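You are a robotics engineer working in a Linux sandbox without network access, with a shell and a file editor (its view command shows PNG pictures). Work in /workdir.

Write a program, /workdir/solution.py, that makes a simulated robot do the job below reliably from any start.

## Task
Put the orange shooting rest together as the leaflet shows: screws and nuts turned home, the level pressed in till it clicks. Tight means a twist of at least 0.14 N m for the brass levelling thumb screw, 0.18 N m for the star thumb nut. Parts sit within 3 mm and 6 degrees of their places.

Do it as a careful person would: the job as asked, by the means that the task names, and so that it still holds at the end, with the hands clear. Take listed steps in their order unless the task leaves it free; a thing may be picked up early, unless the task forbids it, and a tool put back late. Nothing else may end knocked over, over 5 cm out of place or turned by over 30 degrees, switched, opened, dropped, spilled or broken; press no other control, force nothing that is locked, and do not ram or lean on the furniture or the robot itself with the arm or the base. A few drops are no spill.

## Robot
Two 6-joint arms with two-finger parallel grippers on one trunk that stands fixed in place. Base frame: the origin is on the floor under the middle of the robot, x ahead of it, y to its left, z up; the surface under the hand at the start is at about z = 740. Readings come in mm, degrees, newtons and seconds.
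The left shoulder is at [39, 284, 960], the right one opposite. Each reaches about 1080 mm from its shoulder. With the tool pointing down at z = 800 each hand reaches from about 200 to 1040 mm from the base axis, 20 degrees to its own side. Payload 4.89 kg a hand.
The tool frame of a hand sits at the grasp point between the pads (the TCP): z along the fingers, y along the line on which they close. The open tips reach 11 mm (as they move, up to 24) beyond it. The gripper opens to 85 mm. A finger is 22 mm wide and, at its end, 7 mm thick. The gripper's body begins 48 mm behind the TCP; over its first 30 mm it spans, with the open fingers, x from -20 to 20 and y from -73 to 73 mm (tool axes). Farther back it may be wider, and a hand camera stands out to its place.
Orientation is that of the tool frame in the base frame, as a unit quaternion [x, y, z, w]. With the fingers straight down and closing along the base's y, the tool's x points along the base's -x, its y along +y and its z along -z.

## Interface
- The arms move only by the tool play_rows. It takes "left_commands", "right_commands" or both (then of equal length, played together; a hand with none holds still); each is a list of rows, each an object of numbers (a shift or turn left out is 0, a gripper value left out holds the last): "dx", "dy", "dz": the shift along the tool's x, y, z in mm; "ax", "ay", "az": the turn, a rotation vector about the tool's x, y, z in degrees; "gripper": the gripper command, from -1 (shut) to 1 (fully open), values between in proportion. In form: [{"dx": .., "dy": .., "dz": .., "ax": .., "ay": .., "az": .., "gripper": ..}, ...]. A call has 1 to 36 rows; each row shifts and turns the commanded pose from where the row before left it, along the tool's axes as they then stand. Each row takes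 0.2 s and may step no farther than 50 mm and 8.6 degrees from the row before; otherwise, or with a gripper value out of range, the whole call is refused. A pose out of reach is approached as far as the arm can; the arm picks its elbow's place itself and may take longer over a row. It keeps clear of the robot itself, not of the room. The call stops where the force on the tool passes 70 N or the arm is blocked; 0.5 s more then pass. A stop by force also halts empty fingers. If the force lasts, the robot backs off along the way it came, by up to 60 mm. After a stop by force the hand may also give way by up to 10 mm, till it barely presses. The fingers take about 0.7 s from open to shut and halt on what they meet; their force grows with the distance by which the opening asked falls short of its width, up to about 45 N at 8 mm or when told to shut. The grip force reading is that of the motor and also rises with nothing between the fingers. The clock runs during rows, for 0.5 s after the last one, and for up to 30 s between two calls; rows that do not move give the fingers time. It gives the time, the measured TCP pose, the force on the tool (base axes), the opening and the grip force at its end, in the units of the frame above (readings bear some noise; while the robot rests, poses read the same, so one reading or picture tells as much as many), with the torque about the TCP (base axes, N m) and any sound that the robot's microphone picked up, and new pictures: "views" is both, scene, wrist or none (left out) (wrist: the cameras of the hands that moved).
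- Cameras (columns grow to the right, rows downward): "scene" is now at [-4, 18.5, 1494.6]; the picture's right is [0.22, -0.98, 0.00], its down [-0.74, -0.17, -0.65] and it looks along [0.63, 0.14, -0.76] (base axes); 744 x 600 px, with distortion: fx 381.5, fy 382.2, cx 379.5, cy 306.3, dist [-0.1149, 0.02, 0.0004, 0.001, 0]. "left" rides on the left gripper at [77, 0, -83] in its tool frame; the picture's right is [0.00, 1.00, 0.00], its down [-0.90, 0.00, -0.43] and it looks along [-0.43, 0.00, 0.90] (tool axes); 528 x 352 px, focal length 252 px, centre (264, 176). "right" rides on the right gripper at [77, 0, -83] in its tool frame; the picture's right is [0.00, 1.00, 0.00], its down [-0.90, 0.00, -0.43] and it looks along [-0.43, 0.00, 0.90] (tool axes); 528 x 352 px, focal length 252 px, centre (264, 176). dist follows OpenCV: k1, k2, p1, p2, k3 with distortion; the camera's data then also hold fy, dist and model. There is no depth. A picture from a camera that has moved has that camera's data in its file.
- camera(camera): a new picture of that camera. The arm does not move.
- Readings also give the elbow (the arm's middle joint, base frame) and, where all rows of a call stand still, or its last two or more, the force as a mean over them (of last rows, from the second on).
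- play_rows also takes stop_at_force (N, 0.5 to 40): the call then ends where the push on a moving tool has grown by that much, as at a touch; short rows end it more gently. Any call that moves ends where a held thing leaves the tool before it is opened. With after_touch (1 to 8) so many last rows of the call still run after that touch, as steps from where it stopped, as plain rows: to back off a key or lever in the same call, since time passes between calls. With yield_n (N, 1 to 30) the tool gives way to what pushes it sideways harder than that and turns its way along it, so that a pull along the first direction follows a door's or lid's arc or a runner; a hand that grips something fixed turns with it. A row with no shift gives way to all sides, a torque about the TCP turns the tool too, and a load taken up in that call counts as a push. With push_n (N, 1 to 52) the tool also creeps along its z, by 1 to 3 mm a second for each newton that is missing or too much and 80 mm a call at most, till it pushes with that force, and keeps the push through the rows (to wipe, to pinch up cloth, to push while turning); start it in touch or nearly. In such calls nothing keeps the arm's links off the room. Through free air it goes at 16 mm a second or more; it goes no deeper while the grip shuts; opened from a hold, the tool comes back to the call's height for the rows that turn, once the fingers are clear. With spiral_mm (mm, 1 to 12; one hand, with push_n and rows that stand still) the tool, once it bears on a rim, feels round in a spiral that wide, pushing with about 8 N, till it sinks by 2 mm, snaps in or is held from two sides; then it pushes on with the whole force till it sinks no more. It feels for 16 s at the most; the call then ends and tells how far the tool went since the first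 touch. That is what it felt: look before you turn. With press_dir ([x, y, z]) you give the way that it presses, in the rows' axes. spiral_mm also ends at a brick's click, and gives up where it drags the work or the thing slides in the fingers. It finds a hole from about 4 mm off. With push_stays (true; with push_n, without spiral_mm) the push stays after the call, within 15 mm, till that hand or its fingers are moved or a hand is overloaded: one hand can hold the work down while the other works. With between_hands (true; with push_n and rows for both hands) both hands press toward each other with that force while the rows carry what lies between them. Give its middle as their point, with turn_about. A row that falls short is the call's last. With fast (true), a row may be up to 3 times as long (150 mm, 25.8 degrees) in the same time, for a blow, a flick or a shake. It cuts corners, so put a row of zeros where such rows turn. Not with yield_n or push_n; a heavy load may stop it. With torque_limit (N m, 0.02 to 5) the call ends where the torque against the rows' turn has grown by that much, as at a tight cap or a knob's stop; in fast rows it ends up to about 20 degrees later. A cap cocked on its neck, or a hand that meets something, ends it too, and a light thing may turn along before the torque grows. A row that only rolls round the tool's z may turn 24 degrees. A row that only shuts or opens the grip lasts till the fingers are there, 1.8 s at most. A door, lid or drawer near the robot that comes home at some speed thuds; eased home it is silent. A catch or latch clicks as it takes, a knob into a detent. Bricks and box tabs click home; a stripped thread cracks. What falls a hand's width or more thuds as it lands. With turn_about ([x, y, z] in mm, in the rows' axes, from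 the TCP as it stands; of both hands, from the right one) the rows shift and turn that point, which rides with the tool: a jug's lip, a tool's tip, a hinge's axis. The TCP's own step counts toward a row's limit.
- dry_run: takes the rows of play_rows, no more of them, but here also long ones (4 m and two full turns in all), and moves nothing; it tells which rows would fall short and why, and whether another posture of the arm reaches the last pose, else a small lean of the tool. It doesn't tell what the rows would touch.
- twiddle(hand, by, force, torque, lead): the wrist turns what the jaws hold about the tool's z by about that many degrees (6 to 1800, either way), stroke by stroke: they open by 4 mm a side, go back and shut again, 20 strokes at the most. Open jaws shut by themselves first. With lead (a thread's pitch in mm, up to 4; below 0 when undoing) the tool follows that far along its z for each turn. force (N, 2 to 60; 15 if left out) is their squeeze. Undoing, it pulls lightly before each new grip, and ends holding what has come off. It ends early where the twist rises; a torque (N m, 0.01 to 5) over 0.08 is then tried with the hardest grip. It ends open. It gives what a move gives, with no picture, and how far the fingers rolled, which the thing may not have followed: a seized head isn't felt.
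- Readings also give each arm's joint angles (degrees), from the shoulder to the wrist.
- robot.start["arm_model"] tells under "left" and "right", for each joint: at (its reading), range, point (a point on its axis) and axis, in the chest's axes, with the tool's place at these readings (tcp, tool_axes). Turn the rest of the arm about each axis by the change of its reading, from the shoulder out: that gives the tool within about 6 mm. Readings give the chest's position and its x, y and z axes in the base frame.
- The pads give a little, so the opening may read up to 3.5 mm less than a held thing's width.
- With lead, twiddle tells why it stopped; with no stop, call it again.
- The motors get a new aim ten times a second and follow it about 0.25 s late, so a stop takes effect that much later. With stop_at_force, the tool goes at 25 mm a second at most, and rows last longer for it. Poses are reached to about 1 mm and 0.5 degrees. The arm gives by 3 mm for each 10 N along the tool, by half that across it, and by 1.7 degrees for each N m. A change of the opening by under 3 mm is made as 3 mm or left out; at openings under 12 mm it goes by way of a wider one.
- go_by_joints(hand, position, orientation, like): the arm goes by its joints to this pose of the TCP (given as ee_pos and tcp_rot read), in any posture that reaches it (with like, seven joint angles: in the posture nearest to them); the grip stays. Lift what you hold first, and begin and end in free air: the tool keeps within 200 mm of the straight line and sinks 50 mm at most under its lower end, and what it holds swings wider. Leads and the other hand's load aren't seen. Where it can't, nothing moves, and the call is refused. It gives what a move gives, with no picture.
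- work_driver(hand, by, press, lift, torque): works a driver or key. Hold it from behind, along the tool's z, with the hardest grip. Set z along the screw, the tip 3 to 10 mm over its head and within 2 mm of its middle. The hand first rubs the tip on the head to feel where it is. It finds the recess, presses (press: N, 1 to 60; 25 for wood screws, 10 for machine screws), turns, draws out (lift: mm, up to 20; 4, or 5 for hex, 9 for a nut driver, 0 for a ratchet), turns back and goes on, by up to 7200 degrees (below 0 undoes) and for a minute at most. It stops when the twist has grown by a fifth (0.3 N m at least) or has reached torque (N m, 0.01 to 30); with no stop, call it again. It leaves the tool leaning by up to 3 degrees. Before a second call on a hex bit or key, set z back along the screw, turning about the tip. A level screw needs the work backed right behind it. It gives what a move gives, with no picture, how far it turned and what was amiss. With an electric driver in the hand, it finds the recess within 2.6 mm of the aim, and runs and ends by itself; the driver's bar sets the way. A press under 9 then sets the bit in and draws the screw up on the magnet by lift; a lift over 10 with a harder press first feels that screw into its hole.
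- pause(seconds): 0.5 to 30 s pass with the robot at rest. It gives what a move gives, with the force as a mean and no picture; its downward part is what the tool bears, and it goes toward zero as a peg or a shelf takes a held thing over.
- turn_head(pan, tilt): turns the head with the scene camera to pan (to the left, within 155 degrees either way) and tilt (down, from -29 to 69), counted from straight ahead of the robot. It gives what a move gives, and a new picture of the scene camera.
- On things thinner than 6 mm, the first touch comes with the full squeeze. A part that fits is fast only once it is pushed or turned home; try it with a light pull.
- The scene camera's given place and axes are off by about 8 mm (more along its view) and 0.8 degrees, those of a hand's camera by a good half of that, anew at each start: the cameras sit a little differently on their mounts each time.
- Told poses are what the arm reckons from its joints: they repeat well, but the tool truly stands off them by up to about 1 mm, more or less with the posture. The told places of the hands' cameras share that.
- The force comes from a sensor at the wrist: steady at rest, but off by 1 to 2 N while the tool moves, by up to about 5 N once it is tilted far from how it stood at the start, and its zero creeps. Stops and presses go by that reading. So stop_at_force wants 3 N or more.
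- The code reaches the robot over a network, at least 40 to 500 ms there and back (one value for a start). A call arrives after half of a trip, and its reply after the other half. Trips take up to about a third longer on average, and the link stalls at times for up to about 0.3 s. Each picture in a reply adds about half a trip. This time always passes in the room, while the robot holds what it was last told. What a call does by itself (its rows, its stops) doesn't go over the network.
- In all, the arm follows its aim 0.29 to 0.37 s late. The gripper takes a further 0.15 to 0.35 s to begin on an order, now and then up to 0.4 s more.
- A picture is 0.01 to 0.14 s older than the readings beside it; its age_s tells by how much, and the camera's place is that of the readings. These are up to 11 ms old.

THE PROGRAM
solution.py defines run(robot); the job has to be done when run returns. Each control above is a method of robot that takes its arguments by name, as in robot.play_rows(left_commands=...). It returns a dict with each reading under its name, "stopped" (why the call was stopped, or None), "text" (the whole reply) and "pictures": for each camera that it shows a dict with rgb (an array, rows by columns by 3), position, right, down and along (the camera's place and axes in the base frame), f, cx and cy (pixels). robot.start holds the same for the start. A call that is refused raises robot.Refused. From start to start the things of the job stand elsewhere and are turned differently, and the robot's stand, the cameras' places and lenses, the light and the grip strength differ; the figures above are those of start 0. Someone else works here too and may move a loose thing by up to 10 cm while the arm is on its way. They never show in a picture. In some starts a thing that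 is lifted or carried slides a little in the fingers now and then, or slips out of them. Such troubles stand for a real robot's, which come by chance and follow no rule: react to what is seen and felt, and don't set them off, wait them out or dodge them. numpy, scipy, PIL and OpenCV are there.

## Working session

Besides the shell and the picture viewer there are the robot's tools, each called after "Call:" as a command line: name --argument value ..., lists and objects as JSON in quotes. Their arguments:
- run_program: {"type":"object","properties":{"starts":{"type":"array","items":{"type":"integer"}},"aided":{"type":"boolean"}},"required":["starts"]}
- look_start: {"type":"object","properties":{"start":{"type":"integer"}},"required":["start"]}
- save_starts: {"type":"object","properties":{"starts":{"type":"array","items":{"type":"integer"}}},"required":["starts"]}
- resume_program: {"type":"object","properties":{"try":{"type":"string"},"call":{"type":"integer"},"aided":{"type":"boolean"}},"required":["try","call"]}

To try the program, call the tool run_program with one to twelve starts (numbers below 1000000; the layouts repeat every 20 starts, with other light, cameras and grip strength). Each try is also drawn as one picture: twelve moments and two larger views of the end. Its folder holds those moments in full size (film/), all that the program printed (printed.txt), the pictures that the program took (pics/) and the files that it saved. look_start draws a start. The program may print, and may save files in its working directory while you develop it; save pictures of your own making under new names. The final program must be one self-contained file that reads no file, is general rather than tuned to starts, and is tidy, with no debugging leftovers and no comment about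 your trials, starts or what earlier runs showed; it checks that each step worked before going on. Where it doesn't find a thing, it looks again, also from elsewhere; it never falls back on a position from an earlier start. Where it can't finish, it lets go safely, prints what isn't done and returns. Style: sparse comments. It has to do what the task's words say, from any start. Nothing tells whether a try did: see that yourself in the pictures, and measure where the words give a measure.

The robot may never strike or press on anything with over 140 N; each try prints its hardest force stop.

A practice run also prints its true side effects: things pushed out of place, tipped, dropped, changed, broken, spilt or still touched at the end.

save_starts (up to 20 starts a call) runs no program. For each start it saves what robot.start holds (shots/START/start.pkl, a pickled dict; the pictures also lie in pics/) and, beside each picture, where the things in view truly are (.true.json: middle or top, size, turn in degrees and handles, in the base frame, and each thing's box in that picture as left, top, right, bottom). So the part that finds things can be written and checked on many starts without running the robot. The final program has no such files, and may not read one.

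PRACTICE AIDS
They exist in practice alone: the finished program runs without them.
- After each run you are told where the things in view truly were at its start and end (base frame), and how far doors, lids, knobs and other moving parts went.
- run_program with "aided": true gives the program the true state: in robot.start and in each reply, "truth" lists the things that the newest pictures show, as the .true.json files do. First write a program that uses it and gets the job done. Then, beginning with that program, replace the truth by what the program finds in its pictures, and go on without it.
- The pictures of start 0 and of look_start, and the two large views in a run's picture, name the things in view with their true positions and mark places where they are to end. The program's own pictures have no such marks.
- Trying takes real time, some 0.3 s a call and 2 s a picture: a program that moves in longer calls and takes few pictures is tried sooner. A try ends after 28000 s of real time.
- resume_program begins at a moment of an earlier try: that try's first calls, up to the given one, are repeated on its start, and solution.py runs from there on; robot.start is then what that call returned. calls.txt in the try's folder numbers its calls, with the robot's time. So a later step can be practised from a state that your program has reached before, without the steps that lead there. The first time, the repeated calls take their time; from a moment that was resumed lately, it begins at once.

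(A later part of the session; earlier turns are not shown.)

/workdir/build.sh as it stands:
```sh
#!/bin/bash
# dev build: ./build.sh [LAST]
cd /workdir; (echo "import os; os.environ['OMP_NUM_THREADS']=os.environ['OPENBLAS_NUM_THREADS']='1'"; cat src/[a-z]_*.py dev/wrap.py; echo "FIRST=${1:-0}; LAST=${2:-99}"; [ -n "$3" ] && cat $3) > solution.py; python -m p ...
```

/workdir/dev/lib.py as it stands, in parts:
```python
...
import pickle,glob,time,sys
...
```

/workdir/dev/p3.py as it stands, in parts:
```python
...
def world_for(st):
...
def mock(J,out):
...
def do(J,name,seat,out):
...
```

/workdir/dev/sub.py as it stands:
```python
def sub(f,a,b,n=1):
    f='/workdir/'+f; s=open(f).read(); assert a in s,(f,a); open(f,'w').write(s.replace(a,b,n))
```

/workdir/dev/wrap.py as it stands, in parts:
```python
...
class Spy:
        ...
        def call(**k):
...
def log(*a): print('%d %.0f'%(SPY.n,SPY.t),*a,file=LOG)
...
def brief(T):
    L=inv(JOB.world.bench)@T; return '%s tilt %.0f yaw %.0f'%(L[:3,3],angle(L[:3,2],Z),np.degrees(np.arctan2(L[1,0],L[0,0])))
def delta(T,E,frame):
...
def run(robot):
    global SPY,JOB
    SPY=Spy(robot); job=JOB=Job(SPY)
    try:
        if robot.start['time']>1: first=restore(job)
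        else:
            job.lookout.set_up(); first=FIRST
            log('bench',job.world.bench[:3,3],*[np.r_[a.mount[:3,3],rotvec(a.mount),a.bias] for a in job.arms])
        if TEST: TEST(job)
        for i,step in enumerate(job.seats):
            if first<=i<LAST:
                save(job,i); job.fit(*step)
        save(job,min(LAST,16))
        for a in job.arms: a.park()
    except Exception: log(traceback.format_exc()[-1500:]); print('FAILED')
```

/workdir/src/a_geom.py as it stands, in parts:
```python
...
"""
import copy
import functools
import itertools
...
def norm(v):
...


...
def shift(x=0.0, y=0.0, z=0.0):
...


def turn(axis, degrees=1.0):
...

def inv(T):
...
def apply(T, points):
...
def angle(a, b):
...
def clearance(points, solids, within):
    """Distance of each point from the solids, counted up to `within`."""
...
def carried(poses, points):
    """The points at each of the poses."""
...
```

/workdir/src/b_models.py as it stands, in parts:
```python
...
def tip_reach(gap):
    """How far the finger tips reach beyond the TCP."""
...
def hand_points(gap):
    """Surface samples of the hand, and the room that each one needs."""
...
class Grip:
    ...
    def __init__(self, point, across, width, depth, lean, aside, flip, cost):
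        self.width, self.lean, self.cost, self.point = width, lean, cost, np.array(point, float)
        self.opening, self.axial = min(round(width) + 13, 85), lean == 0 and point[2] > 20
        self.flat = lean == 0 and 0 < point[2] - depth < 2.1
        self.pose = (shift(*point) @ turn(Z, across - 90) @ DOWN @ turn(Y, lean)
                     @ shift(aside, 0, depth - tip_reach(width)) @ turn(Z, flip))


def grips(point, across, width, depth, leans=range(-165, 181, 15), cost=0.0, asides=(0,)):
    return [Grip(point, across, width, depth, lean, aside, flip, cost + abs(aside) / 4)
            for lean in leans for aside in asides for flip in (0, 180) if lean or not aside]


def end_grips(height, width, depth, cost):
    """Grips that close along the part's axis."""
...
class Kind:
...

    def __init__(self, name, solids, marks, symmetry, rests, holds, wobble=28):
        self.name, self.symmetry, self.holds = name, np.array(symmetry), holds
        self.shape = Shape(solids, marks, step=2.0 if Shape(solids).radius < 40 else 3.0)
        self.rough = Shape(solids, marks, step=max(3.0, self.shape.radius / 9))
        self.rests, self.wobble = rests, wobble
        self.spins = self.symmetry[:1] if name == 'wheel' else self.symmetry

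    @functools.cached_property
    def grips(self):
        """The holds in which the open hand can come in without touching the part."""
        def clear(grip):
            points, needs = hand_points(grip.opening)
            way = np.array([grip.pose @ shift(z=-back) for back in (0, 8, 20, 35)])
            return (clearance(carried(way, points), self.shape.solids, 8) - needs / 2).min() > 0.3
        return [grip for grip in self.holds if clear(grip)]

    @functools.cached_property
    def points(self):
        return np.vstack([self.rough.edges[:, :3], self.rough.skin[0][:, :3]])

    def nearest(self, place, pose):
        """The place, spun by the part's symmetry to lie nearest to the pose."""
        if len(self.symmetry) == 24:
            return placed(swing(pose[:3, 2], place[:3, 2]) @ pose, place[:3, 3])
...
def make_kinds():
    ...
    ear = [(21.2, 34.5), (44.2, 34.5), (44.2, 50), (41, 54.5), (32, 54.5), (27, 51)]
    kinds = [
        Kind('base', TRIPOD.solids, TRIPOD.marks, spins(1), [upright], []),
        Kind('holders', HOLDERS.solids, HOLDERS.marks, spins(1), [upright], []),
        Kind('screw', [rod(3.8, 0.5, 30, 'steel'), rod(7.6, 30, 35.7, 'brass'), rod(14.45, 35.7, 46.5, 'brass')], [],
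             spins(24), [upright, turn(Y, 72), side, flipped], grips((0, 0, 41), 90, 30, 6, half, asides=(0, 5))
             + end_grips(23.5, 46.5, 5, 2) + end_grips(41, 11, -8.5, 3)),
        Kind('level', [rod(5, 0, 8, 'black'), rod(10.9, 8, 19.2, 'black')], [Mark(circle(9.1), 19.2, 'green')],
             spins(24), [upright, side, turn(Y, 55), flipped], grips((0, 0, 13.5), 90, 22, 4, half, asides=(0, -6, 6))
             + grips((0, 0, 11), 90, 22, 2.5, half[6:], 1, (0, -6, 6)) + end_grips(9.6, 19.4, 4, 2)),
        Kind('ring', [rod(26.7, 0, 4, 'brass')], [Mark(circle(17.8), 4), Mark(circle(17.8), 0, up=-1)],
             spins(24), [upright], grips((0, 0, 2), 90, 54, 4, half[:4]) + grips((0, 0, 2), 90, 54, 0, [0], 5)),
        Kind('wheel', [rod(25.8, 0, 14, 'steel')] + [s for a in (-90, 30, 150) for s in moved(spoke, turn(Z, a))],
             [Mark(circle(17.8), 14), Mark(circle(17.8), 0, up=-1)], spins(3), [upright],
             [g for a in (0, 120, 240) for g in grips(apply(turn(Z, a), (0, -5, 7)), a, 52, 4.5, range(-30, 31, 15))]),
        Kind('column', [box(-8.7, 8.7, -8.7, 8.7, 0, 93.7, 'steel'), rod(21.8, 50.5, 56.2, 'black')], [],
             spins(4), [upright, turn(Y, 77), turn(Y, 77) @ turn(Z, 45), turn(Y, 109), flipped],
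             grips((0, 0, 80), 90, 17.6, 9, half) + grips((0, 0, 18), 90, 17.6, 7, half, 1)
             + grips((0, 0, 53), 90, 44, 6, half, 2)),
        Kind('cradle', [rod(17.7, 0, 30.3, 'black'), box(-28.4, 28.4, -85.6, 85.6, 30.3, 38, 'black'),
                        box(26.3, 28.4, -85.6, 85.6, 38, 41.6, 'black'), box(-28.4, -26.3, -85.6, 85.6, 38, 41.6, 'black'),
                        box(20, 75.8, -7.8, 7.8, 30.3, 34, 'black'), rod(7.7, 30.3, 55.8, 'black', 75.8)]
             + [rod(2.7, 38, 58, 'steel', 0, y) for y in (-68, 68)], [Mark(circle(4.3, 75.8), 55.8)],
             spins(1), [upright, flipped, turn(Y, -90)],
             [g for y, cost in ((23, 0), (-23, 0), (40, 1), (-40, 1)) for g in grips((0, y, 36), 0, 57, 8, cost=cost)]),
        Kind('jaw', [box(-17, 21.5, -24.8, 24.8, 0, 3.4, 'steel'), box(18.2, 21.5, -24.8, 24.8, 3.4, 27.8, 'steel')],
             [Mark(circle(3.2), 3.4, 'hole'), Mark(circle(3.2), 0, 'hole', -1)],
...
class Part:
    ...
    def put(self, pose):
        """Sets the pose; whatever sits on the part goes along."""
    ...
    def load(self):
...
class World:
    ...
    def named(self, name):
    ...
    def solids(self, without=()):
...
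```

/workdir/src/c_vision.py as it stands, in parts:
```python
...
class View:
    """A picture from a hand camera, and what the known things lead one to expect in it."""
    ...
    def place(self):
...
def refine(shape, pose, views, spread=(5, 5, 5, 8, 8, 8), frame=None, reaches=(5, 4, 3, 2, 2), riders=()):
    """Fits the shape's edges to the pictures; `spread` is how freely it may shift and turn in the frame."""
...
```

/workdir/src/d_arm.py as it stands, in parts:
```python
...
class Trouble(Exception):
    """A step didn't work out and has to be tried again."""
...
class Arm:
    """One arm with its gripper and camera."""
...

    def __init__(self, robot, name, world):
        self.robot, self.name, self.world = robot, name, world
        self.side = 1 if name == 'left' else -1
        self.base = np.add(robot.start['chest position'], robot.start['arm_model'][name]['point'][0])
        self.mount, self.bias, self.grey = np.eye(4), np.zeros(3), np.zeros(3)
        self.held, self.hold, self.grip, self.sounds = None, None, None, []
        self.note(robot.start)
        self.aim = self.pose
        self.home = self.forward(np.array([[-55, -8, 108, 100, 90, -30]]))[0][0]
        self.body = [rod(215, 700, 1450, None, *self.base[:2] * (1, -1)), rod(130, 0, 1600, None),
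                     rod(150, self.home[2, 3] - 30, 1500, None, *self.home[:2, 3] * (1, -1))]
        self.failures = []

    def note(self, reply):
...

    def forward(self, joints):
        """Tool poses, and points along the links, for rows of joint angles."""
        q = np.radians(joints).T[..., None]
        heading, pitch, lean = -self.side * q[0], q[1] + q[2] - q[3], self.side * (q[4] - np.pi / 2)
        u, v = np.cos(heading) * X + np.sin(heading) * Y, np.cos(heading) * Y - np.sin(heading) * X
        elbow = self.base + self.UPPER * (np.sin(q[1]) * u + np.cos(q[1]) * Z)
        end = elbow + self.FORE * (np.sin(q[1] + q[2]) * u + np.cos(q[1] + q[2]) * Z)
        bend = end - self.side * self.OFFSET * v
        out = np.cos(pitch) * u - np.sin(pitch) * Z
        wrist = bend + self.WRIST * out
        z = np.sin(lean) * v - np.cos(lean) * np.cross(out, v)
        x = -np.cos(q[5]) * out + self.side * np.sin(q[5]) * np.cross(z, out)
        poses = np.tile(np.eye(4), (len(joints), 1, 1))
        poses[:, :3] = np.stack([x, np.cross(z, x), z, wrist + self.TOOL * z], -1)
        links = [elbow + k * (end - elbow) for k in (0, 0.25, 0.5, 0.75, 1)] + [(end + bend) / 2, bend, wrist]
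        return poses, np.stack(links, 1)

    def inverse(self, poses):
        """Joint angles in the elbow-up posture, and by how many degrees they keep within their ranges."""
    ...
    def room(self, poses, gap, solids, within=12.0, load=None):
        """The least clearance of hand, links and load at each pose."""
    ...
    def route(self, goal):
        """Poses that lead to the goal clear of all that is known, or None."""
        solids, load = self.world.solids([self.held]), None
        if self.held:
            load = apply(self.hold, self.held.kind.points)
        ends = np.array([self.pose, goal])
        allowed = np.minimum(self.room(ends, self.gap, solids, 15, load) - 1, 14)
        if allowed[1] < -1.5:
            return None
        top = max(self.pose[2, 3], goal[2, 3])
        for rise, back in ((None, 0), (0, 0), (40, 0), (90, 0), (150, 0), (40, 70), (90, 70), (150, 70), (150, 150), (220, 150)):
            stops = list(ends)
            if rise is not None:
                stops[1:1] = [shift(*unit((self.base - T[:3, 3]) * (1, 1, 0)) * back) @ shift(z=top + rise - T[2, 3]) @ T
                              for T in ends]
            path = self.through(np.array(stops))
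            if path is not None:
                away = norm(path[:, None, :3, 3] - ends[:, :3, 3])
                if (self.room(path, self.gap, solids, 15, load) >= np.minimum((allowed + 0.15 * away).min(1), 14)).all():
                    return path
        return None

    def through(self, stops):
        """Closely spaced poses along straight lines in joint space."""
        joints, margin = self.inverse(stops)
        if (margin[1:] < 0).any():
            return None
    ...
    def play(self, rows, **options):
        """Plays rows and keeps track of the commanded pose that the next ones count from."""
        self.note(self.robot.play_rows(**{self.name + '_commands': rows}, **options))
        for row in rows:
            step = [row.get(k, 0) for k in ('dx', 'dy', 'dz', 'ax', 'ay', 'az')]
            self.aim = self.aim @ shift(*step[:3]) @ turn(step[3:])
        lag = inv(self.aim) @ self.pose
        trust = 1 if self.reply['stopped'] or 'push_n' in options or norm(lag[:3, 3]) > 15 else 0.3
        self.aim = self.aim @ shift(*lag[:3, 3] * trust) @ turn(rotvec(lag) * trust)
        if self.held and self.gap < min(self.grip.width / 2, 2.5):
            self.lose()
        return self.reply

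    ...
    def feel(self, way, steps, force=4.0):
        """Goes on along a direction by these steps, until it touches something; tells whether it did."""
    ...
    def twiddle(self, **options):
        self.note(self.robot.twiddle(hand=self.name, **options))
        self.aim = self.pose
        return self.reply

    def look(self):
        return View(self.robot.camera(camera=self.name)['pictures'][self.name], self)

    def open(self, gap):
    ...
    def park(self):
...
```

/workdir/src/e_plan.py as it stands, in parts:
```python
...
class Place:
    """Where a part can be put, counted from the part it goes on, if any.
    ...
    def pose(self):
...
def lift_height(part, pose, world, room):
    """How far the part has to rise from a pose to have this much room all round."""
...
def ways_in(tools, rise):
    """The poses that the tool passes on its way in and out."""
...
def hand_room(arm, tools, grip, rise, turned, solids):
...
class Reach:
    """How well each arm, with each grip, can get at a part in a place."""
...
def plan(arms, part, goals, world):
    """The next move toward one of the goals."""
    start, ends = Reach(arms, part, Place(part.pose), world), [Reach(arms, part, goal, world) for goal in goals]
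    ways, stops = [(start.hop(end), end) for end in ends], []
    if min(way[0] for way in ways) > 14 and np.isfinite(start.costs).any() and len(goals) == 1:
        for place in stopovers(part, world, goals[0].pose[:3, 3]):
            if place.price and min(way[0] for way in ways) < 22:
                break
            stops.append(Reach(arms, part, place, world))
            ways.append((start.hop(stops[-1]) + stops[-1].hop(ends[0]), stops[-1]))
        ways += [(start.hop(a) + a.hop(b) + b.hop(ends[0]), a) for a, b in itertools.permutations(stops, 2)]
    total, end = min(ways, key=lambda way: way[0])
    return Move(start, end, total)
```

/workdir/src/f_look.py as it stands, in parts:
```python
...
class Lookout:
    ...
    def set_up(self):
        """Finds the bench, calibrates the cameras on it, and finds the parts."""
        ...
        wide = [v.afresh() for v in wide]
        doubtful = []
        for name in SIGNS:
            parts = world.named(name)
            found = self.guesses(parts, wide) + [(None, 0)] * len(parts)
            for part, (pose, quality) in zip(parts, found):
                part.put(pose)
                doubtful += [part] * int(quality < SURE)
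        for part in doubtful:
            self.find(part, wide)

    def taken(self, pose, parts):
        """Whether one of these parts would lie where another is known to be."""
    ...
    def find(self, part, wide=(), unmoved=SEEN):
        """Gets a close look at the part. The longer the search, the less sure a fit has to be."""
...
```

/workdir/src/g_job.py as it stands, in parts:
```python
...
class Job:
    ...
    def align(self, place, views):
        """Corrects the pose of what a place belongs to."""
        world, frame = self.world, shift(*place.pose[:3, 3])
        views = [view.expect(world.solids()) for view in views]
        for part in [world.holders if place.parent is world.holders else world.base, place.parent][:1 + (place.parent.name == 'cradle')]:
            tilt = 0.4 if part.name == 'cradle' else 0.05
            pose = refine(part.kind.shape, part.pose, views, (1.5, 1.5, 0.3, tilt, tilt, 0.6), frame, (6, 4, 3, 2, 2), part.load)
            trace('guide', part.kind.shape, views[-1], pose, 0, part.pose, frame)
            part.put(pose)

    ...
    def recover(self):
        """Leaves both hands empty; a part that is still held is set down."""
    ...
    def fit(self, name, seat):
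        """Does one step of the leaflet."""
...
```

```bash
cd /workdir/dev && cat > q2.py <<'E'
from p3 import *
st=int(sys.argv[1]); name=sys.argv[2]
J=world_for(st); W=J.world
for n,seat in J.seats:
    if n==name: break
    p=[p for p in W.named(n) if not p.fast][0]; p.put(seat.pose); p.fast=True; seat.parent.riders.append(p)
p=W.named(name)[0]
fast=W.solids([q for q in W.parts if q is p or not q.fast])
names={id(s):q.name for q in W.parts for s in q.solids}; names.update({id(s):'fix%d'%i for i,s in enumerate(W.fixed)})
rise=lift_height(p,p.pose,W,8); print('rise',rise)
for g in p.kind.grips:
  for S in p.kind.spins:
    T=p.pose@S@g.pose; tilt=angle(T[:3,2],-Z)
    if tilt<67 and abs(T[2,1])<.5:
        out=[]
        for a in J.arms:
            m=min(a.inverse(t)[1][0] for t in ways_in(T[None],rise))
            if m>0:
                rs=[(hand_room(a,T[None],g,rise,False,[s])[0],names[id(s)]) for s in fast]
                out.append('%s %.0f %s'%(a.name[0],m,' '.join('%s:%.1f'%(n,r) for r,n in sorted(rs)[:3] if r<3)))
        if out: print(g.point[2],g.lean,'tilt %.0f'%tilt,out)
E
python q2.py 5 column; ls ../shots/5/pics
```

```text
rise 8.0
80.0 15 tilt 63 ['r 1 fix11:-19.3 screw:-10.1 fix1:-9.7']
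80.0 15 tilt 63 ['r 1 fix11:-19.3 screw:-10.1 wheel:-3.5']
80.0 45 tilt 34 ['l 10 fix11:-7.7 base:0.7 screw:2.3']
80.0 45 tilt 34 ['l 10 fix11:-7.7 base:0.7 screw:2.3']
80.0 60 tilt 20 ['l 21 fix11:-3.6 base:1.1 screw:2.3']
80.0 60 tilt 20 ['l 21 fix11:-3.6 base:1.1 screw:2.3']
80.0 75 tilt 10 ['l 29 fix11:-1.0 base:1.5 screw:2.4']
80.0 75 tilt 10 ['l 29 fix11:-1.0 base:1.5 screw:2.4']
80.0 90 tilt 16 ['l 36 fix11:-1.4 base:1.3 screw:2.5']
80.0 90 tilt 16 ['l 36 fix11:-1.4 base:1.3 screw:2.5']
80.0 105 tilt 29 ['l 41 fix11:-4.3 base:1.1 screw:2.3']
80.0 105 tilt 29 ['l 41 fix11:-4.3 base:1.1 screw:2.3']
80.0 120 tilt 44 ['l 27 fix11:-8.7 base:0.7 screw:2.3']
80.0 120 tilt 44 ['l 27 fix11:-8.7 holders:-2.6 base:0.7']
18.0 60 tilt 20 ['l 30 fix11:-5.9 fix2:1.4 fix1:1.9']
18.0 60 tilt 20 ['l 30 fix11:-5.9 fix2:1.4 fix1:1.9']
18.0 75 tilt 10 ['l 35 fix11:-3.3']
18.0 75 tilt 10 ['l 35 fix11:-3.3']
18.0 90 tilt 16 ['l 39 fix11:-3.6 holders:-0.0 fix2:2.2']
18.0 90 tilt 16 ['l 39 fix11:-3.6 holders:-0.0 fix2:2.2']
18.0 105 tilt 29 ['l 42 holders:-8.2 fix11:-4.2 fix2:0.1']
18.0 105 tilt 29 ['l 42 holders:-8.2 fix11:-4.2 fix2:0.1']
18.0 120 tilt 44 ['l 28 holders:-13.3 fix11:-3.9 fix1:-0.8']
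18.0 120 tilt 44 ['l 28 holders:-13.3 fix11:-3.9 fix1:-0.8']
18.0 135 tilt 58 ['l 16 holders:-17.2 fix11:-6.2 fix1:-1.4']
18.0 135 tilt 58 ['l 16 holders:-17.2 fix1:-9.7 holders:-9.6']
53.0 30 tilt 48 ['l 5 fix11:-15.9 screw:-5.6 base:0.8']
53.0 30 tilt 48 ['l 5 fix11:-15.9 screw:-5.6 base:0.8']
53.0 45 tilt 34 ['l 17 fix11:-12.9 screw:-3.6 base:1.4']
53.0 45 tilt 34 ['l 17 fix11:-12.9 screw:-3.6 base:1.4']
53.0 60 tilt 20 ['l 25 fix11:-10.4 screw:0.6 base:2.4']
53.0 60 tilt 20 ['l 25 fix11:-10.4 screw:0.6 base:2.4']
53.0 75 tilt 10 ['l 32 fix11:-8.7 base:2.4']
53.0 75 tilt 10 ['l 32 fix11:-8.7 base:2.4']
53.0 90 tilt 16 ['l 38 fix11:-8.9 base:2.0']
53.0 90 tilt 16 ['l 38 fix11:-8.9 base:2.0']
53.0 105 tilt 29 ['l 41 fix11:-10.9']
53.0 105 tilt 29 ['l 41 fix11:-10.9']
53.0 120 tilt 44 ['l 28 fix11:-13.5 holders:2.3']
53.0 120 tilt 44 ['l 28 fix11:-13.5 holders:2.9']
53.0 135 tilt 58 ['l 14 fix11:-16.6 holders:-8.3 fix14:1.4']
53.0 135 tilt 58 ['l 14 fix11:-16.6 fix1:-9.3 holders:-8.3']
000_left.json
000_left.png
000_left.true.json
000_right.json
000_right.png
000_right.true.json
000_scene.json
000_scene.png
000_scene.true.json
```

Call:
look_start --start 5

```text
time: 0.0
left_ee_pos: [523.0, 201.7, 1011.1]
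left_tcp_rot: [0.0, 1.0, 0.0, 0.0]
left_wrist_force: [0.0, 0.0, 0.0]
left_wrist_torque: [0.0, 0.0, 0.0]
left_finger_gap: 85.3
left_grasp_force: 0.1
left_joint angles: [10.1, 3.3, 0.0, 106.2, 109.6, 90.0, 10.1]
left_elbow: [82.9, 409.2, 1383.9]
right_ee_pos: [615.4, -266.3, 1073.4]
right_tcp_rot: [0.0, 1.0, 0.0, 0.0]
right_wrist_force: [0.0, 0.0, 0.0]
right_wrist_torque: [0.0, 0.0, 0.0]
right_finger_gap: 85.3
right_grasp_force: 0.0
right_joint angles: [2.0, 10.0, 0.0, 89.4, 99.4, 90.0, 2.1]
right_elbow: [132.9, -409.9, 1379.0]
chest position: [-0.2, -0.1, 960.1]
chest axes: [[1.0, 0.0, 0.0], [0.0, 1.0, 0.0], [0.0, 0.0, 1.0]]
head pan, tilt: [7.0, 47.9]
pictures: runs/019_start5/pics/000_scene.png, runs/019_start5/pics/000_right.png, runs/019_start5/pics/000_left.png
```

View /workdir/runs/019_start5/pics/000_scene.png

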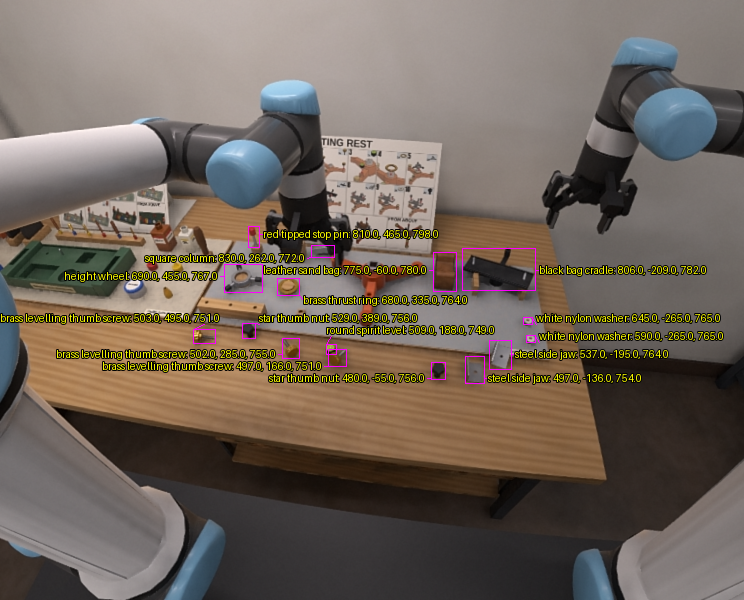

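```bash
cd /workdir/dev && python - <<'E'
from sub import sub
sub('src/b_models.py',"""grips((0, 0, 13.5), 90, 22, 4, half, asides=(0, -6, 6))
             + grips((0, 0, 11), 90, 22, 2.5, half[6:], 1, (0, -6, 6)) + end_grips(9.6, 19.4, 4, 2)),""",
"""grips((0, 0, 13.5), 90, 22, 4, half, asides=(0, -6, 6))
             + grips((0, 0, 16), 90, 22, 2.5, half[2:5], 1) + grips((0, 0, 8.5), 90, 22, 2.5, half[8:11], 1)
             + end_grips(9.6, 19.4, 4, 2)),""")
sub('src/b_models.py',"""             + grips((0, 0, 53), 90, 44, 6, half, 2)),""","""             + [g for a in half[:6] for g in grips((0, 0, 53), a, 44, 6, half[2:10] if a else half, 3 if a else 2)]),""")
E
python - <<'E'
import json,glob
for st in range(20):
    f=sorted(glob.glob(f'/workdir/shots/{st}/pics/*scene*.true.json'))[0]
    d=json.load(open(f)); d=d if isinstance(d,list) else d.get('things',d)
    h=[t for t in d if 'base' in t['name'] or 'tripod' in t['name']]
    for t in d:
        if 'spirit' in t['name']: print(st,t['centre'],t['tilt'],h[0]['centre'] if h else '',end=' | ')
E
echo; for s in 5 9 14 10; do python p3.py $s & done; wait; nproc
```

```text
0 [480.0, 225.0, 749.0] 0  | 1 [406.0, 206.0, 749.0] 0  | 2 [550.0, 25.0, 749.0] 0  | 3 [453.0, 186.0, 749.0] 0  | 4 [592.0, 185.0, 749.0] 0  | 5 [509.0, 188.0, 749.0] 0  | 6 [420.0, 389.0, 749.0] 0  | 7 [538.0, -25.0, 749.0] 0  | 8 [534.0, 299.0, 749.0] 0  | 9 [506.0, 41.0, 749.0] 180  | 10 [429.0, 382.0, 749.0] 0  | 11 [552.0, 399.0, 761.0] 0  | 12 [628.0, 180.0, 761.0] 0  | 13 [491.0, 334.0, 749.0] 0  | 14 [543.0, 397.0, 749.0] 180  | 15 [513.0, -66.0, 749.0] 0  | 16 [539.0, 259.0, 749.0] 0  | 17 [537.0, 199.0, 749.0] 0  | 18 [476.0, 147.0, 749.0] 0  | 19 [418.0, 216.0, 749.0] 0  | 
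5 {scr l w30 l30 t42>30 | axial 0} {scr l w30 l45 t43>45 | axial 0} {scr l w30 l60 t20>60 | axial 0} lev:lt1>0 rin:lt1>0 whe:lt0>0 {!!there is no way to grip the column | !!there is no way to grip the column | !!there is no way to grip the column | !!there is no way to grip the column} cra:rt5>0 jaw:lt1>0 jaw:rt22>0 was:rt15>15 was:rt2>0 nut:lt2>0 nut:lt1>0 bag:lt1>0 pin:lt0>0 19s worst 4
14 {scr l w30 l30 t44>30 | axial 0} {scr l w30 l45 t45>45 | axial 0} {scr l w30 l60 t13>60 | axial 0} {lev l w22 l135 t42>45 lay | lev r w22 l45 t45>45} rin:lt0>0 whe:lt0>0 col:lt2>0 cra:rt5>0 jaw:lt0>0 jaw:rt0>0 was:rt15>15 was:rt0>0 nut:lt1>0 nut:rt0>0 bag:rt1>0 pin:lt15>15 24s worst 9
9 {scr l w30 l30 t42>30 | axial 0} {scr r w30 l30 t43>30 | axial 0} {scr l w30 l60 t19>60 | axial 0} {lev l w22 l135 t45>45 lay | lev r w22 l45 t45>45} rin:lt1>0 whe:lt0>0 col:lt0>0 cra:rt0>0 jaw:lt16>0 jaw:rt18>0 was:rt2>0 was:rt1>0 nut:lt1>0 nut:lt1>0 bag:rt1>0 pin:lt0>0 25s worst 11
10 {scr l w30 l30 t42>30 | axial 0} {scr l w30 l30 t42>30 | axial 0} {scr l w11 l0 t0>18 lay | scr r w30 l30 t42>30 | axial 0} lev:lt16>15 rin:lt1>0 whe:lt0>0 {col l w18 l0 t0>0 | !!no route | col l w18 l0 t0>0 | !!no route | col l w18 l0 t0>0 | !!no route | col l w18 l0 t0>0 | !!no route} cra:rt3>0 jaw:rt6>15 jaw:rt24>30 was:rt2>0 was:rt3>0 nut:rt0>0 nut:rt1>0 bag:rt1>0 pin:lt0>0 27s worst 6
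2
```

```bash
cd /workdir/dev && python q2.py 5 column | awk '$1==53.0 || NR==1' | awk '!s[$0]++' | head -40
cat > q3.py <<'E'
from p3 import *
st=int(sys.argv[1]); name=sys.argv[2]
J=world_for(st); W=J.world; out=[]; mock(J,out)
orig=Arm.route
def route(self,goal):
    r=orig(self,goal)
    if r is None:
        solids=self.world.solids([self.held]); load=apply(self.hold,self.held.kind.points) if self.held else None
        names={id(s):q.name for q in W.parts for s in q.solids}; names.update({id(s):'fix%d'%i for i,s in enumerate(W.fixed)})
        for T in (self.pose,goal):
            print('NOROUTE',self.name,self.held and self.held.name,apply(inv(W.bench),T[:3,3]),self.inverse(T[None]),[(round(r,1),n) for r,n in sorted((self.room(T[None],self.gap,[s],15,load)[0],names[id(s)]) for s in solids)[:3]])
    return r
Arm.route=route
for n,seat in J.seats:
    if n==name: do(J,n,seat,out); break
    p=[p for p in W.named(n) if not p.fast][0]; p.put(seat.pose); p.fast=True; seat.parent.riders.append(p)
print(out)
E
python q3.py 10 column | tail -4; python q3.py 4 bag | tail -5; python q3.py 17 screw | tail -6
```

```text
rise 8.0
53.0 30 tilt 48 ['l 5 fix11:-15.9 screw:-5.6 base:0.8']
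53.0 45 tilt 34 ['l 17 fix11:-12.9 screw:-3.6 base:1.4']
53.0 60 tilt 20 ['l 25 fix11:-10.4 screw:0.6 base:2.4']
53.0 75 tilt 10 ['l 32 fix11:-8.7 base:2.4']
53.0 90 tilt 16 ['l 38 fix11:-8.9 base:2.0']
53.0 105 tilt 29 ['l 41 fix11:-10.9']
53.0 120 tilt 44 ['l 28 fix11:-13.5 holders:2.3']
53.0 120 tilt 44 ['l 28 fix11:-13.5 holders:2.9']
53.0 135 tilt 58 ['l 14 fix11:-16.6 holders:-8.3 fix14:1.4']
53.0 135 tilt 58 ['l 14 fix11:-16.6 fix1:-9.3 holders:-8.3']
53.0 30 tilt 48 ['l 23 screw:-9.3 fix11:-7.1 base:-4.3']
53.0 45 tilt 33 ['l 36 screw:-8.3 base:-2.6 screw:-1.5']
53.0 60 tilt 18 ['l 46 screw:-4.9 base:-1.0 screw:2.8']
53.0 75 tilt 5 ['l 50 screw:-0.2 base:0.5']
53.0 90 tilt 13 ['l 51 base:0.6']
53.0 105 tilt 28 ['l 40 base:0.5']
53.0 120 tilt 43 ['l 25 fix11:0.2 holders:0.4 base:1.1']
53.0 120 tilt 43 ['l 25 fix11:0.2 base:1.1 holders:2.4']
53.0 135 tilt 58 ['l 11 holders:-12.1 fix14:-10.8 fix11:-5.1']
53.0 135 tilt 58 ['l 11 holders:-12.1 fix14:-10.8 fix1:-9.5']
53.0 30 tilt 50 ['l 19 base:-10.3 screw:-9.3 base:-7.2', 'r 13 base:-10.3 screw:-9.3 wheel:-7.7']
53.0 45 tilt 37 ['l 32 screw:-9.1 base:-7.1 screw:-6.3', 'r 10 screw:-9.1 base:-7.1 screw:-6.3']
53.0 60 tilt 25 ['l 46 screw:-9.2 base:-4.9 screw:-3.2']
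53.0 75 tilt 19 ['l 53 screw:-9.1 base:-2.4 screw:1.6']
53.0 90 tilt 23 ['l 54 screw:-3.9 base:0.4']
53.0 105 tilt 34 ['l 40 base:0.3 fix2:2.3 fix1:2.8']
53.0 120 tilt 46 ['l 23 holders:-3.0 base:0.3 fix2:0.7']
53.0 120 tilt 46 ['l 23 holders:-0.2 base:0.3 fix2:0.7']
53.0 135 tilt 60 ['l 8 fix13:-26.3 holders:-11.9 fix14:-0.5']
53.0 135 tilt 60 ['l 8 fix13:-26.3 holders:-11.9 fix1:-9.5']
53.0 105 tilt 37 ['l 9 fix11:-30.2 fix1:0.7 fix2:0.9']
53.0 120 tilt 49 ['l 17 fix11:-30.6 fix1:-0.4 fix2:-0.3']
53.0 135 tilt 62 ['l 18 fix11:-27.0 holders:-4.0 fix1:-0.7']
53.0 135 tilt 62 ['l 18 fix11:-27.0 fix1:-9.3 fix2:-4.1']
NOROUTE left column [ -0.    -0.   179.42] (array([[ 24.12,  30.84,  81.82, 112.66,  90.  , 114.11]]), array([56.89])) [(np.float64(10.0), 'wheel'), (np.float64(12.0), 'base'), (np.float64(12.8), 'wheel')]
NOROUTE left column [ 85.88 180.03 113.64] (array([[  7.49,  34.24,  87.  , 121.3 ,  90.2 ,  28.43]]), array([59.])) [(np.float64(10.6), 'holders'), (np.float64(15.0), 'bag'), (np.float64(15.0), 'bag')]
NOROUTE left column [ -0.    -0.   179.42] (array([[  24.12,   30.84,   81.82,  112.66,   90.  , -155.89]]), array([15.11])) [(np.float64(10.0), 'wheel'), (np.float64(12.0), 'base'), (np.float64(12.8), 'wheel')]
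['col l w18 l0 t0>0', '!!no route', 'col l w18 l0 t0>0', '!!no route', 'col l w18 l0 t0>0', '!!no route', 'col l w18 l0 t0>0', '!!no route']
NOROUTE right bag [  43.93 -204.79   51.23] (array([[  3.6 ,  56.97,  54.84, 111.43,  90.09, -16.87]]), array([38.84])) [(np.float64(10.6), 'holders'), (np.float64(14.8), 'fix2'), (np.float64(15.0), 'base')]
NOROUTE right bag [  0.     0.   197.86] (array([[ 18.01,  56.86,  33.2 ,  90.06,  90.  , -71.94]]), array([17.2])) [(np.float64(8.2), 'jaw'), (np.float64(8.2), 'jaw'), (np.float64(9.8), 'nut')]
NOROUTE right bag [  43.93 -204.79   51.23] (array([[  3.6 ,  56.97,  54.84, 111.43,  90.09, -16.87]]), array([38.84])) [(np.float64(10.6), 'holders'), (np.float64(14.8), 'fix2'), (np.float64(15.0), 'base')]
NOROUTE right bag [  0.     0.   197.86] (array([[ 18.01,  56.86,  33.2 ,  90.06,  90.  , 108.06]]), array([17.2])) [(np.float64(8.2), 'jaw'), (np.float64(8.2), 'jaw'), (np.float64(9.8), 'nut')]
['bag r w50 l0 t0>0', '!!no route', 'bag r w50 l0 t0>0', '!!no route', 'bag r w50 l30 t30>30']
['scr l w30 l0 t4>0']
```

```bash
cd /workdir/dev && python - <<'E'
from sub import sub
sub('src/d_arm.py',"""        for rise, back in ((None, 0), (0, 0), (40, 0), (90, 0), (150, 0), (40, 70), (90, 70), (150, 70), (150, 150), (220, 150)):
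""","""        best, widest = None, -8
        for rise, back in self.DETOURS:
""")
sub('src/d_arm.py',"""                away = norm(path[:, None, :3, 3] - ends[:, :3, 3])
                if (self.room(path, self.gap, solids, 15, load) >= np.minimum((allowed + 0.15 * away).min(1), 14)).all():
                    return path
        return None
""","""                away = norm(path[:, None, :3, 3] - ends[:, :3, 3])
                room = self.room(path, self.gap, solids, 15, load)
                spare = (room - np.minimum((allowed + 0.15 * away).min(1), 14)).min()
                if spare >= 0:
                    return path
                if spare > widest and room.min() >= min(allowed.min(), 6):
                    best, widest = path, spare
        return best
""")
sub('src/d_arm.py',"""
    def __init__(self, robot, name, world):""","""    DETOURS = ((None, 0), (0, 0), (40, 0), (90, 0), (150, 0), (40, 70), (90, 70), (150, 70), (150, 150), (220, 150))

    def __init__(self, robot, name, world):""")
sub('src/d_arm.py',"best, widest = None, -8","best, widest = None, -np.inf")
# narrow variants
sub('src/b_models.py',"""                     @ shift(aside, 0, depth - tip_reach(width)) @ turn(Z, flip))
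""","""                     @ shift(aside, 0, depth - tip_reach(width)) @ turn(Z, flip))

    def cramped(self, aside):
        \"\"\"The same grip for a tight spot: opened less, and moved aside.\"\"\"
        grip = copy.copy(self)
        grip.opening, grip.pose = round(self.width) + 7, self.pose @ shift(aside)
        grip.axial, grip.cost = self.axial and not aside, self.cost + abs(aside) / 4
        return grip
""")
sub('src/b_models.py',"""    @functools.cached_property
    def grips(self):
        \"\"\"The holds in which the open hand can come in without touching the part.\"\"\"
        def clear(grip):
            points, needs = hand_points(grip.opening)
            way = np.array([grip.pose @ shift(z=-back) for back in (0, 8, 20, 35)])
            return (clearance(carried(way, points), self.shape.solids, 8) - needs / 2).min() > 0.3
        return [grip for grip in self.holds if clear(grip)]
""","""    def admits(self, grip):
        \"\"\"Whether the open hand can come in without touching the part.\"\"\"
        points, needs = hand_points(grip.opening)
        way = np.array([grip.pose @ shift(z=-back) for back in (0, 8, 20, 35)])
        return (clearance(carried(way, points), self.shape.solids, 8) - needs / 2).min() > 0.3

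    @functools.cached_property
    def grips(self):
        return list(filter(self.admits, self.holds))

    @functools.cached_property
    def cramped_grips(self):
        return list(filter(self.admits, [grip.cramped(aside) for grip in self.holds for aside in (0, -3, 3)]))
""")
sub('src/e_plan.py',"""    start, ends = Reach(arms, part, Place(part.pose), world), [Reach(arms, part, goal, world) for goal in goals]
    ways, stops""","""    grips = part.kind.grips
    start = Reach(arms, part, Place(part.pose), world, grips)
    if not np.isfinite(start.costs).any():
        grips = part.kind.cramped_grips
        start = Reach(arms, part, Place(part.pose), world, grips)
    ends = [Reach(arms, part, goal, world, grips) for goal in goals]
    ways, stops""")
sub('src/e_plan.py',"stops.append(Reach(arms, part, place, world))","stops.append(Reach(arms, part, place, world, grips))")
E
for s in "5 4 0" "10 17 7"; do python p3.py $s & done; wait
```

```text
10 {scr l w30 l30 t42>30 | axial 0} {scr l w30 l30 t42>30 | axial 0} {scr l w11 l0 t0>18 lay | scr r w30 l30 t42>30 | axial 0} lev:lt16>15 rin:lt1>0 whe:lt0>0 col:lt0>0 cra:rt3>0 jaw:rt6>15 jaw:rt24>30 was:rt2>0 was:rt3>0 nut:rt0>0 nut:rt1>0 bag:rt1>0 pin:lt0>0 19s worst 4
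5 {scr l w30 l30 t42>30 | axial 0} {scr l w30 l45 t43>45 | axial 0} {scr l w30 l60 t20>60 | axial 0} lev:lt1>0 rin:lt1>0 whe:lt0>0 {col l w44 l90 t13>20 lay | col l w18 l45 t32>45} cra:rt5>0 jaw:lt1>0 jaw:rt22>0 was:rt15>15 was:rt2>0 nut:lt2>0 nut:lt1>0 bag:lt1>0 pin:lt0>0 31s worst 18
17 scr:lt4>0 {scr l w30 l75 t15>3 lay | scr r w30 l30 t42>30 | axial 0} {scr l w30 l75 t24>3 lay | scr l w30 l30 t42>30 | axial 0} lev:lt1>0 rin:lt1>0 whe:lt0>0 col:lt0>0 cra:rt0>0 jaw:rt13>15 jaw:rt15>0 was:rt14>15 was:rt2>0 nut:lt1>0 {nut r w14 l120 t59>30 lay | nut r w28 l45 t45>45 lay | nut r w28 l0 t0>0} bag:rt1>0 pin:lt15>15 25s worst 6
4 {scr l w30 l45 t45>45 | axial 0} {scr l w30 l45 t29>45 | axial 0} {scr l w11 l0 t0>18 lay | scr l w30 l30 t42>30 | axial 0} lev:lt1>0 rin:lt0>0 whe:lt0>0 col:lt15>15 cra:rt0>0 jaw:lt0>0 jaw:rt19>0 was:rt15>15 was:rt0>0 nut:lt1>0 nut:rt0>0 bag:rt0>0 pin:lt30>30 25s worst 7
7 {scr l w30 l45 t29>45 | axial 25} {scr r w30 l60 t30>60 | axial 0} {scr l w30 l60 t12>60 | axial 0} lev:lt1>0 rin:lt0>0 whe:lt0>0 col:lt0>0 cra:rt24>0 jaw:rt1>0 jaw:rt17>0 was:rt15>15 was:rt0>0 nut:lt1>0 nut:lt0>0 bag:rt0>0 pin:lt15>15 13s worst 4
0 {scr l w30 l45 t45>45 | axial 0} {scr l w30 l60 t21>60 | axial 0} {scr l w30 l60 t21>60 | axial 0} lev:lt1>0 rin:lt0>0 whe:lt0>0 col:lt1>0 cra:rt14>0 jaw:lt19>0 {jaw r w3 l0 t20>0 lay | jaw r w50 l0 t0>0} was:rt0>0 was:rt0>0 nut:lt0>0 nut:lt1>0 bag:lt1>0 pin:lt0>0 12s worst 2
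```

```bash
cd /workdir/dev && python - <<'E'
from sub import sub
sub('src/d_arm.py',"""    def forward(self, joints):""","""    def call(self, control, **arguments):
        try:
            return getattr(self.robot, control)(**arguments)
        except self.robot.Refused as refusal:
            raise Trouble('the robot refused %s: %s' % (control, refusal)) from None

    def forward(self, joints):""")
sub('src/d_arm.py',"self.note(self.robot.play_rows(**{self.name + '_commands': rows}, **options))","self.note(self.call('play_rows', **{self.name + '_commands': rows}, **options))")
sub('src/d_arm.py',"self.note(self.robot.twiddle(hand=self.name, **options))","self.note(self.call('twiddle', hand=self.name, **options))")
sub('src/d_arm.py',"View(self.robot.camera(camera=self.name)['pictures']","View(self.call('camera', camera=self.name)['pictures']")
sub('src/f_look.py',"""        for part in doubtful:
            self.find(part, wide)
""","""        for part in doubtful:
            with contextlib.suppress(Lost):
                self.find(part, wide)
""")
sub('src/a_geom.py',"import copy\n","import contextlib\nimport copy\n")
sub('src/g_job.py',"""        for part in [world.holders if place.parent is world.holders else world.base, place.parent][:1 + (place.parent.name == 'cradle')]:
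            tilt = 0.4 if part.name == 'cradle' else 0.05
            pose = refine(part.kind.shape, part.pose, views, (1.5, 1.5, 0.3, tilt, tilt, 0.6), frame, (6, 4, 3, 2, 2), part.load)
""","""        guides = [(world.holders if place.parent is world.holders else world.base, 0.05)]
        if place.parent.name == 'cradle':
            guides.append((place.parent, 0.4))
        for part, tilt in guides:
            spread = 1.5, 1.5, 0.3, tilt, tilt, 0.6
            pose = refine(part.kind.shape, part.pose, views, spread, frame, (6, 4, 3, 2, 2), part.load)
""")
open('/workdir/src/g_job.py','a').write('''
    def withdraw(self):
        """Sets down whatever is held and takes both hands clear of the work."""
        self.recover()
        for arm in self.arms:
            try:
                arm.park()
            except Trouble:
                with contextlib.suppress(Trouble):
                    arm.open(max(arm.gap, 30))
                    arm.feel(Z, [5] * 24, 10)


def run(robot):
    job = Job(robot)
    left = list(job.seats)
    try:
        job.lookout.set_up()
        while left:
            job.fit(*left[0])
            left.pop(0)
        print('The shooting rest is put together.')
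    except Trouble as trouble:
        print('Stopped because %s. Not done: %s.' % (trouble, ', '.join(name for name, _ in left)))
    finally:
        job.withdraw()
''')
sub('dev/wrap.py',"""        for a in job.arms: a.park()
    except Exception: log(traceback.format_exc()[-1500:]); print('FAILED')""","""    except Exception: log(traceback.format_exc()[-1500:]); print('FAILED')
    job.withdraw()""")
E
cd .. && ./build.sh
```

```text
built
```

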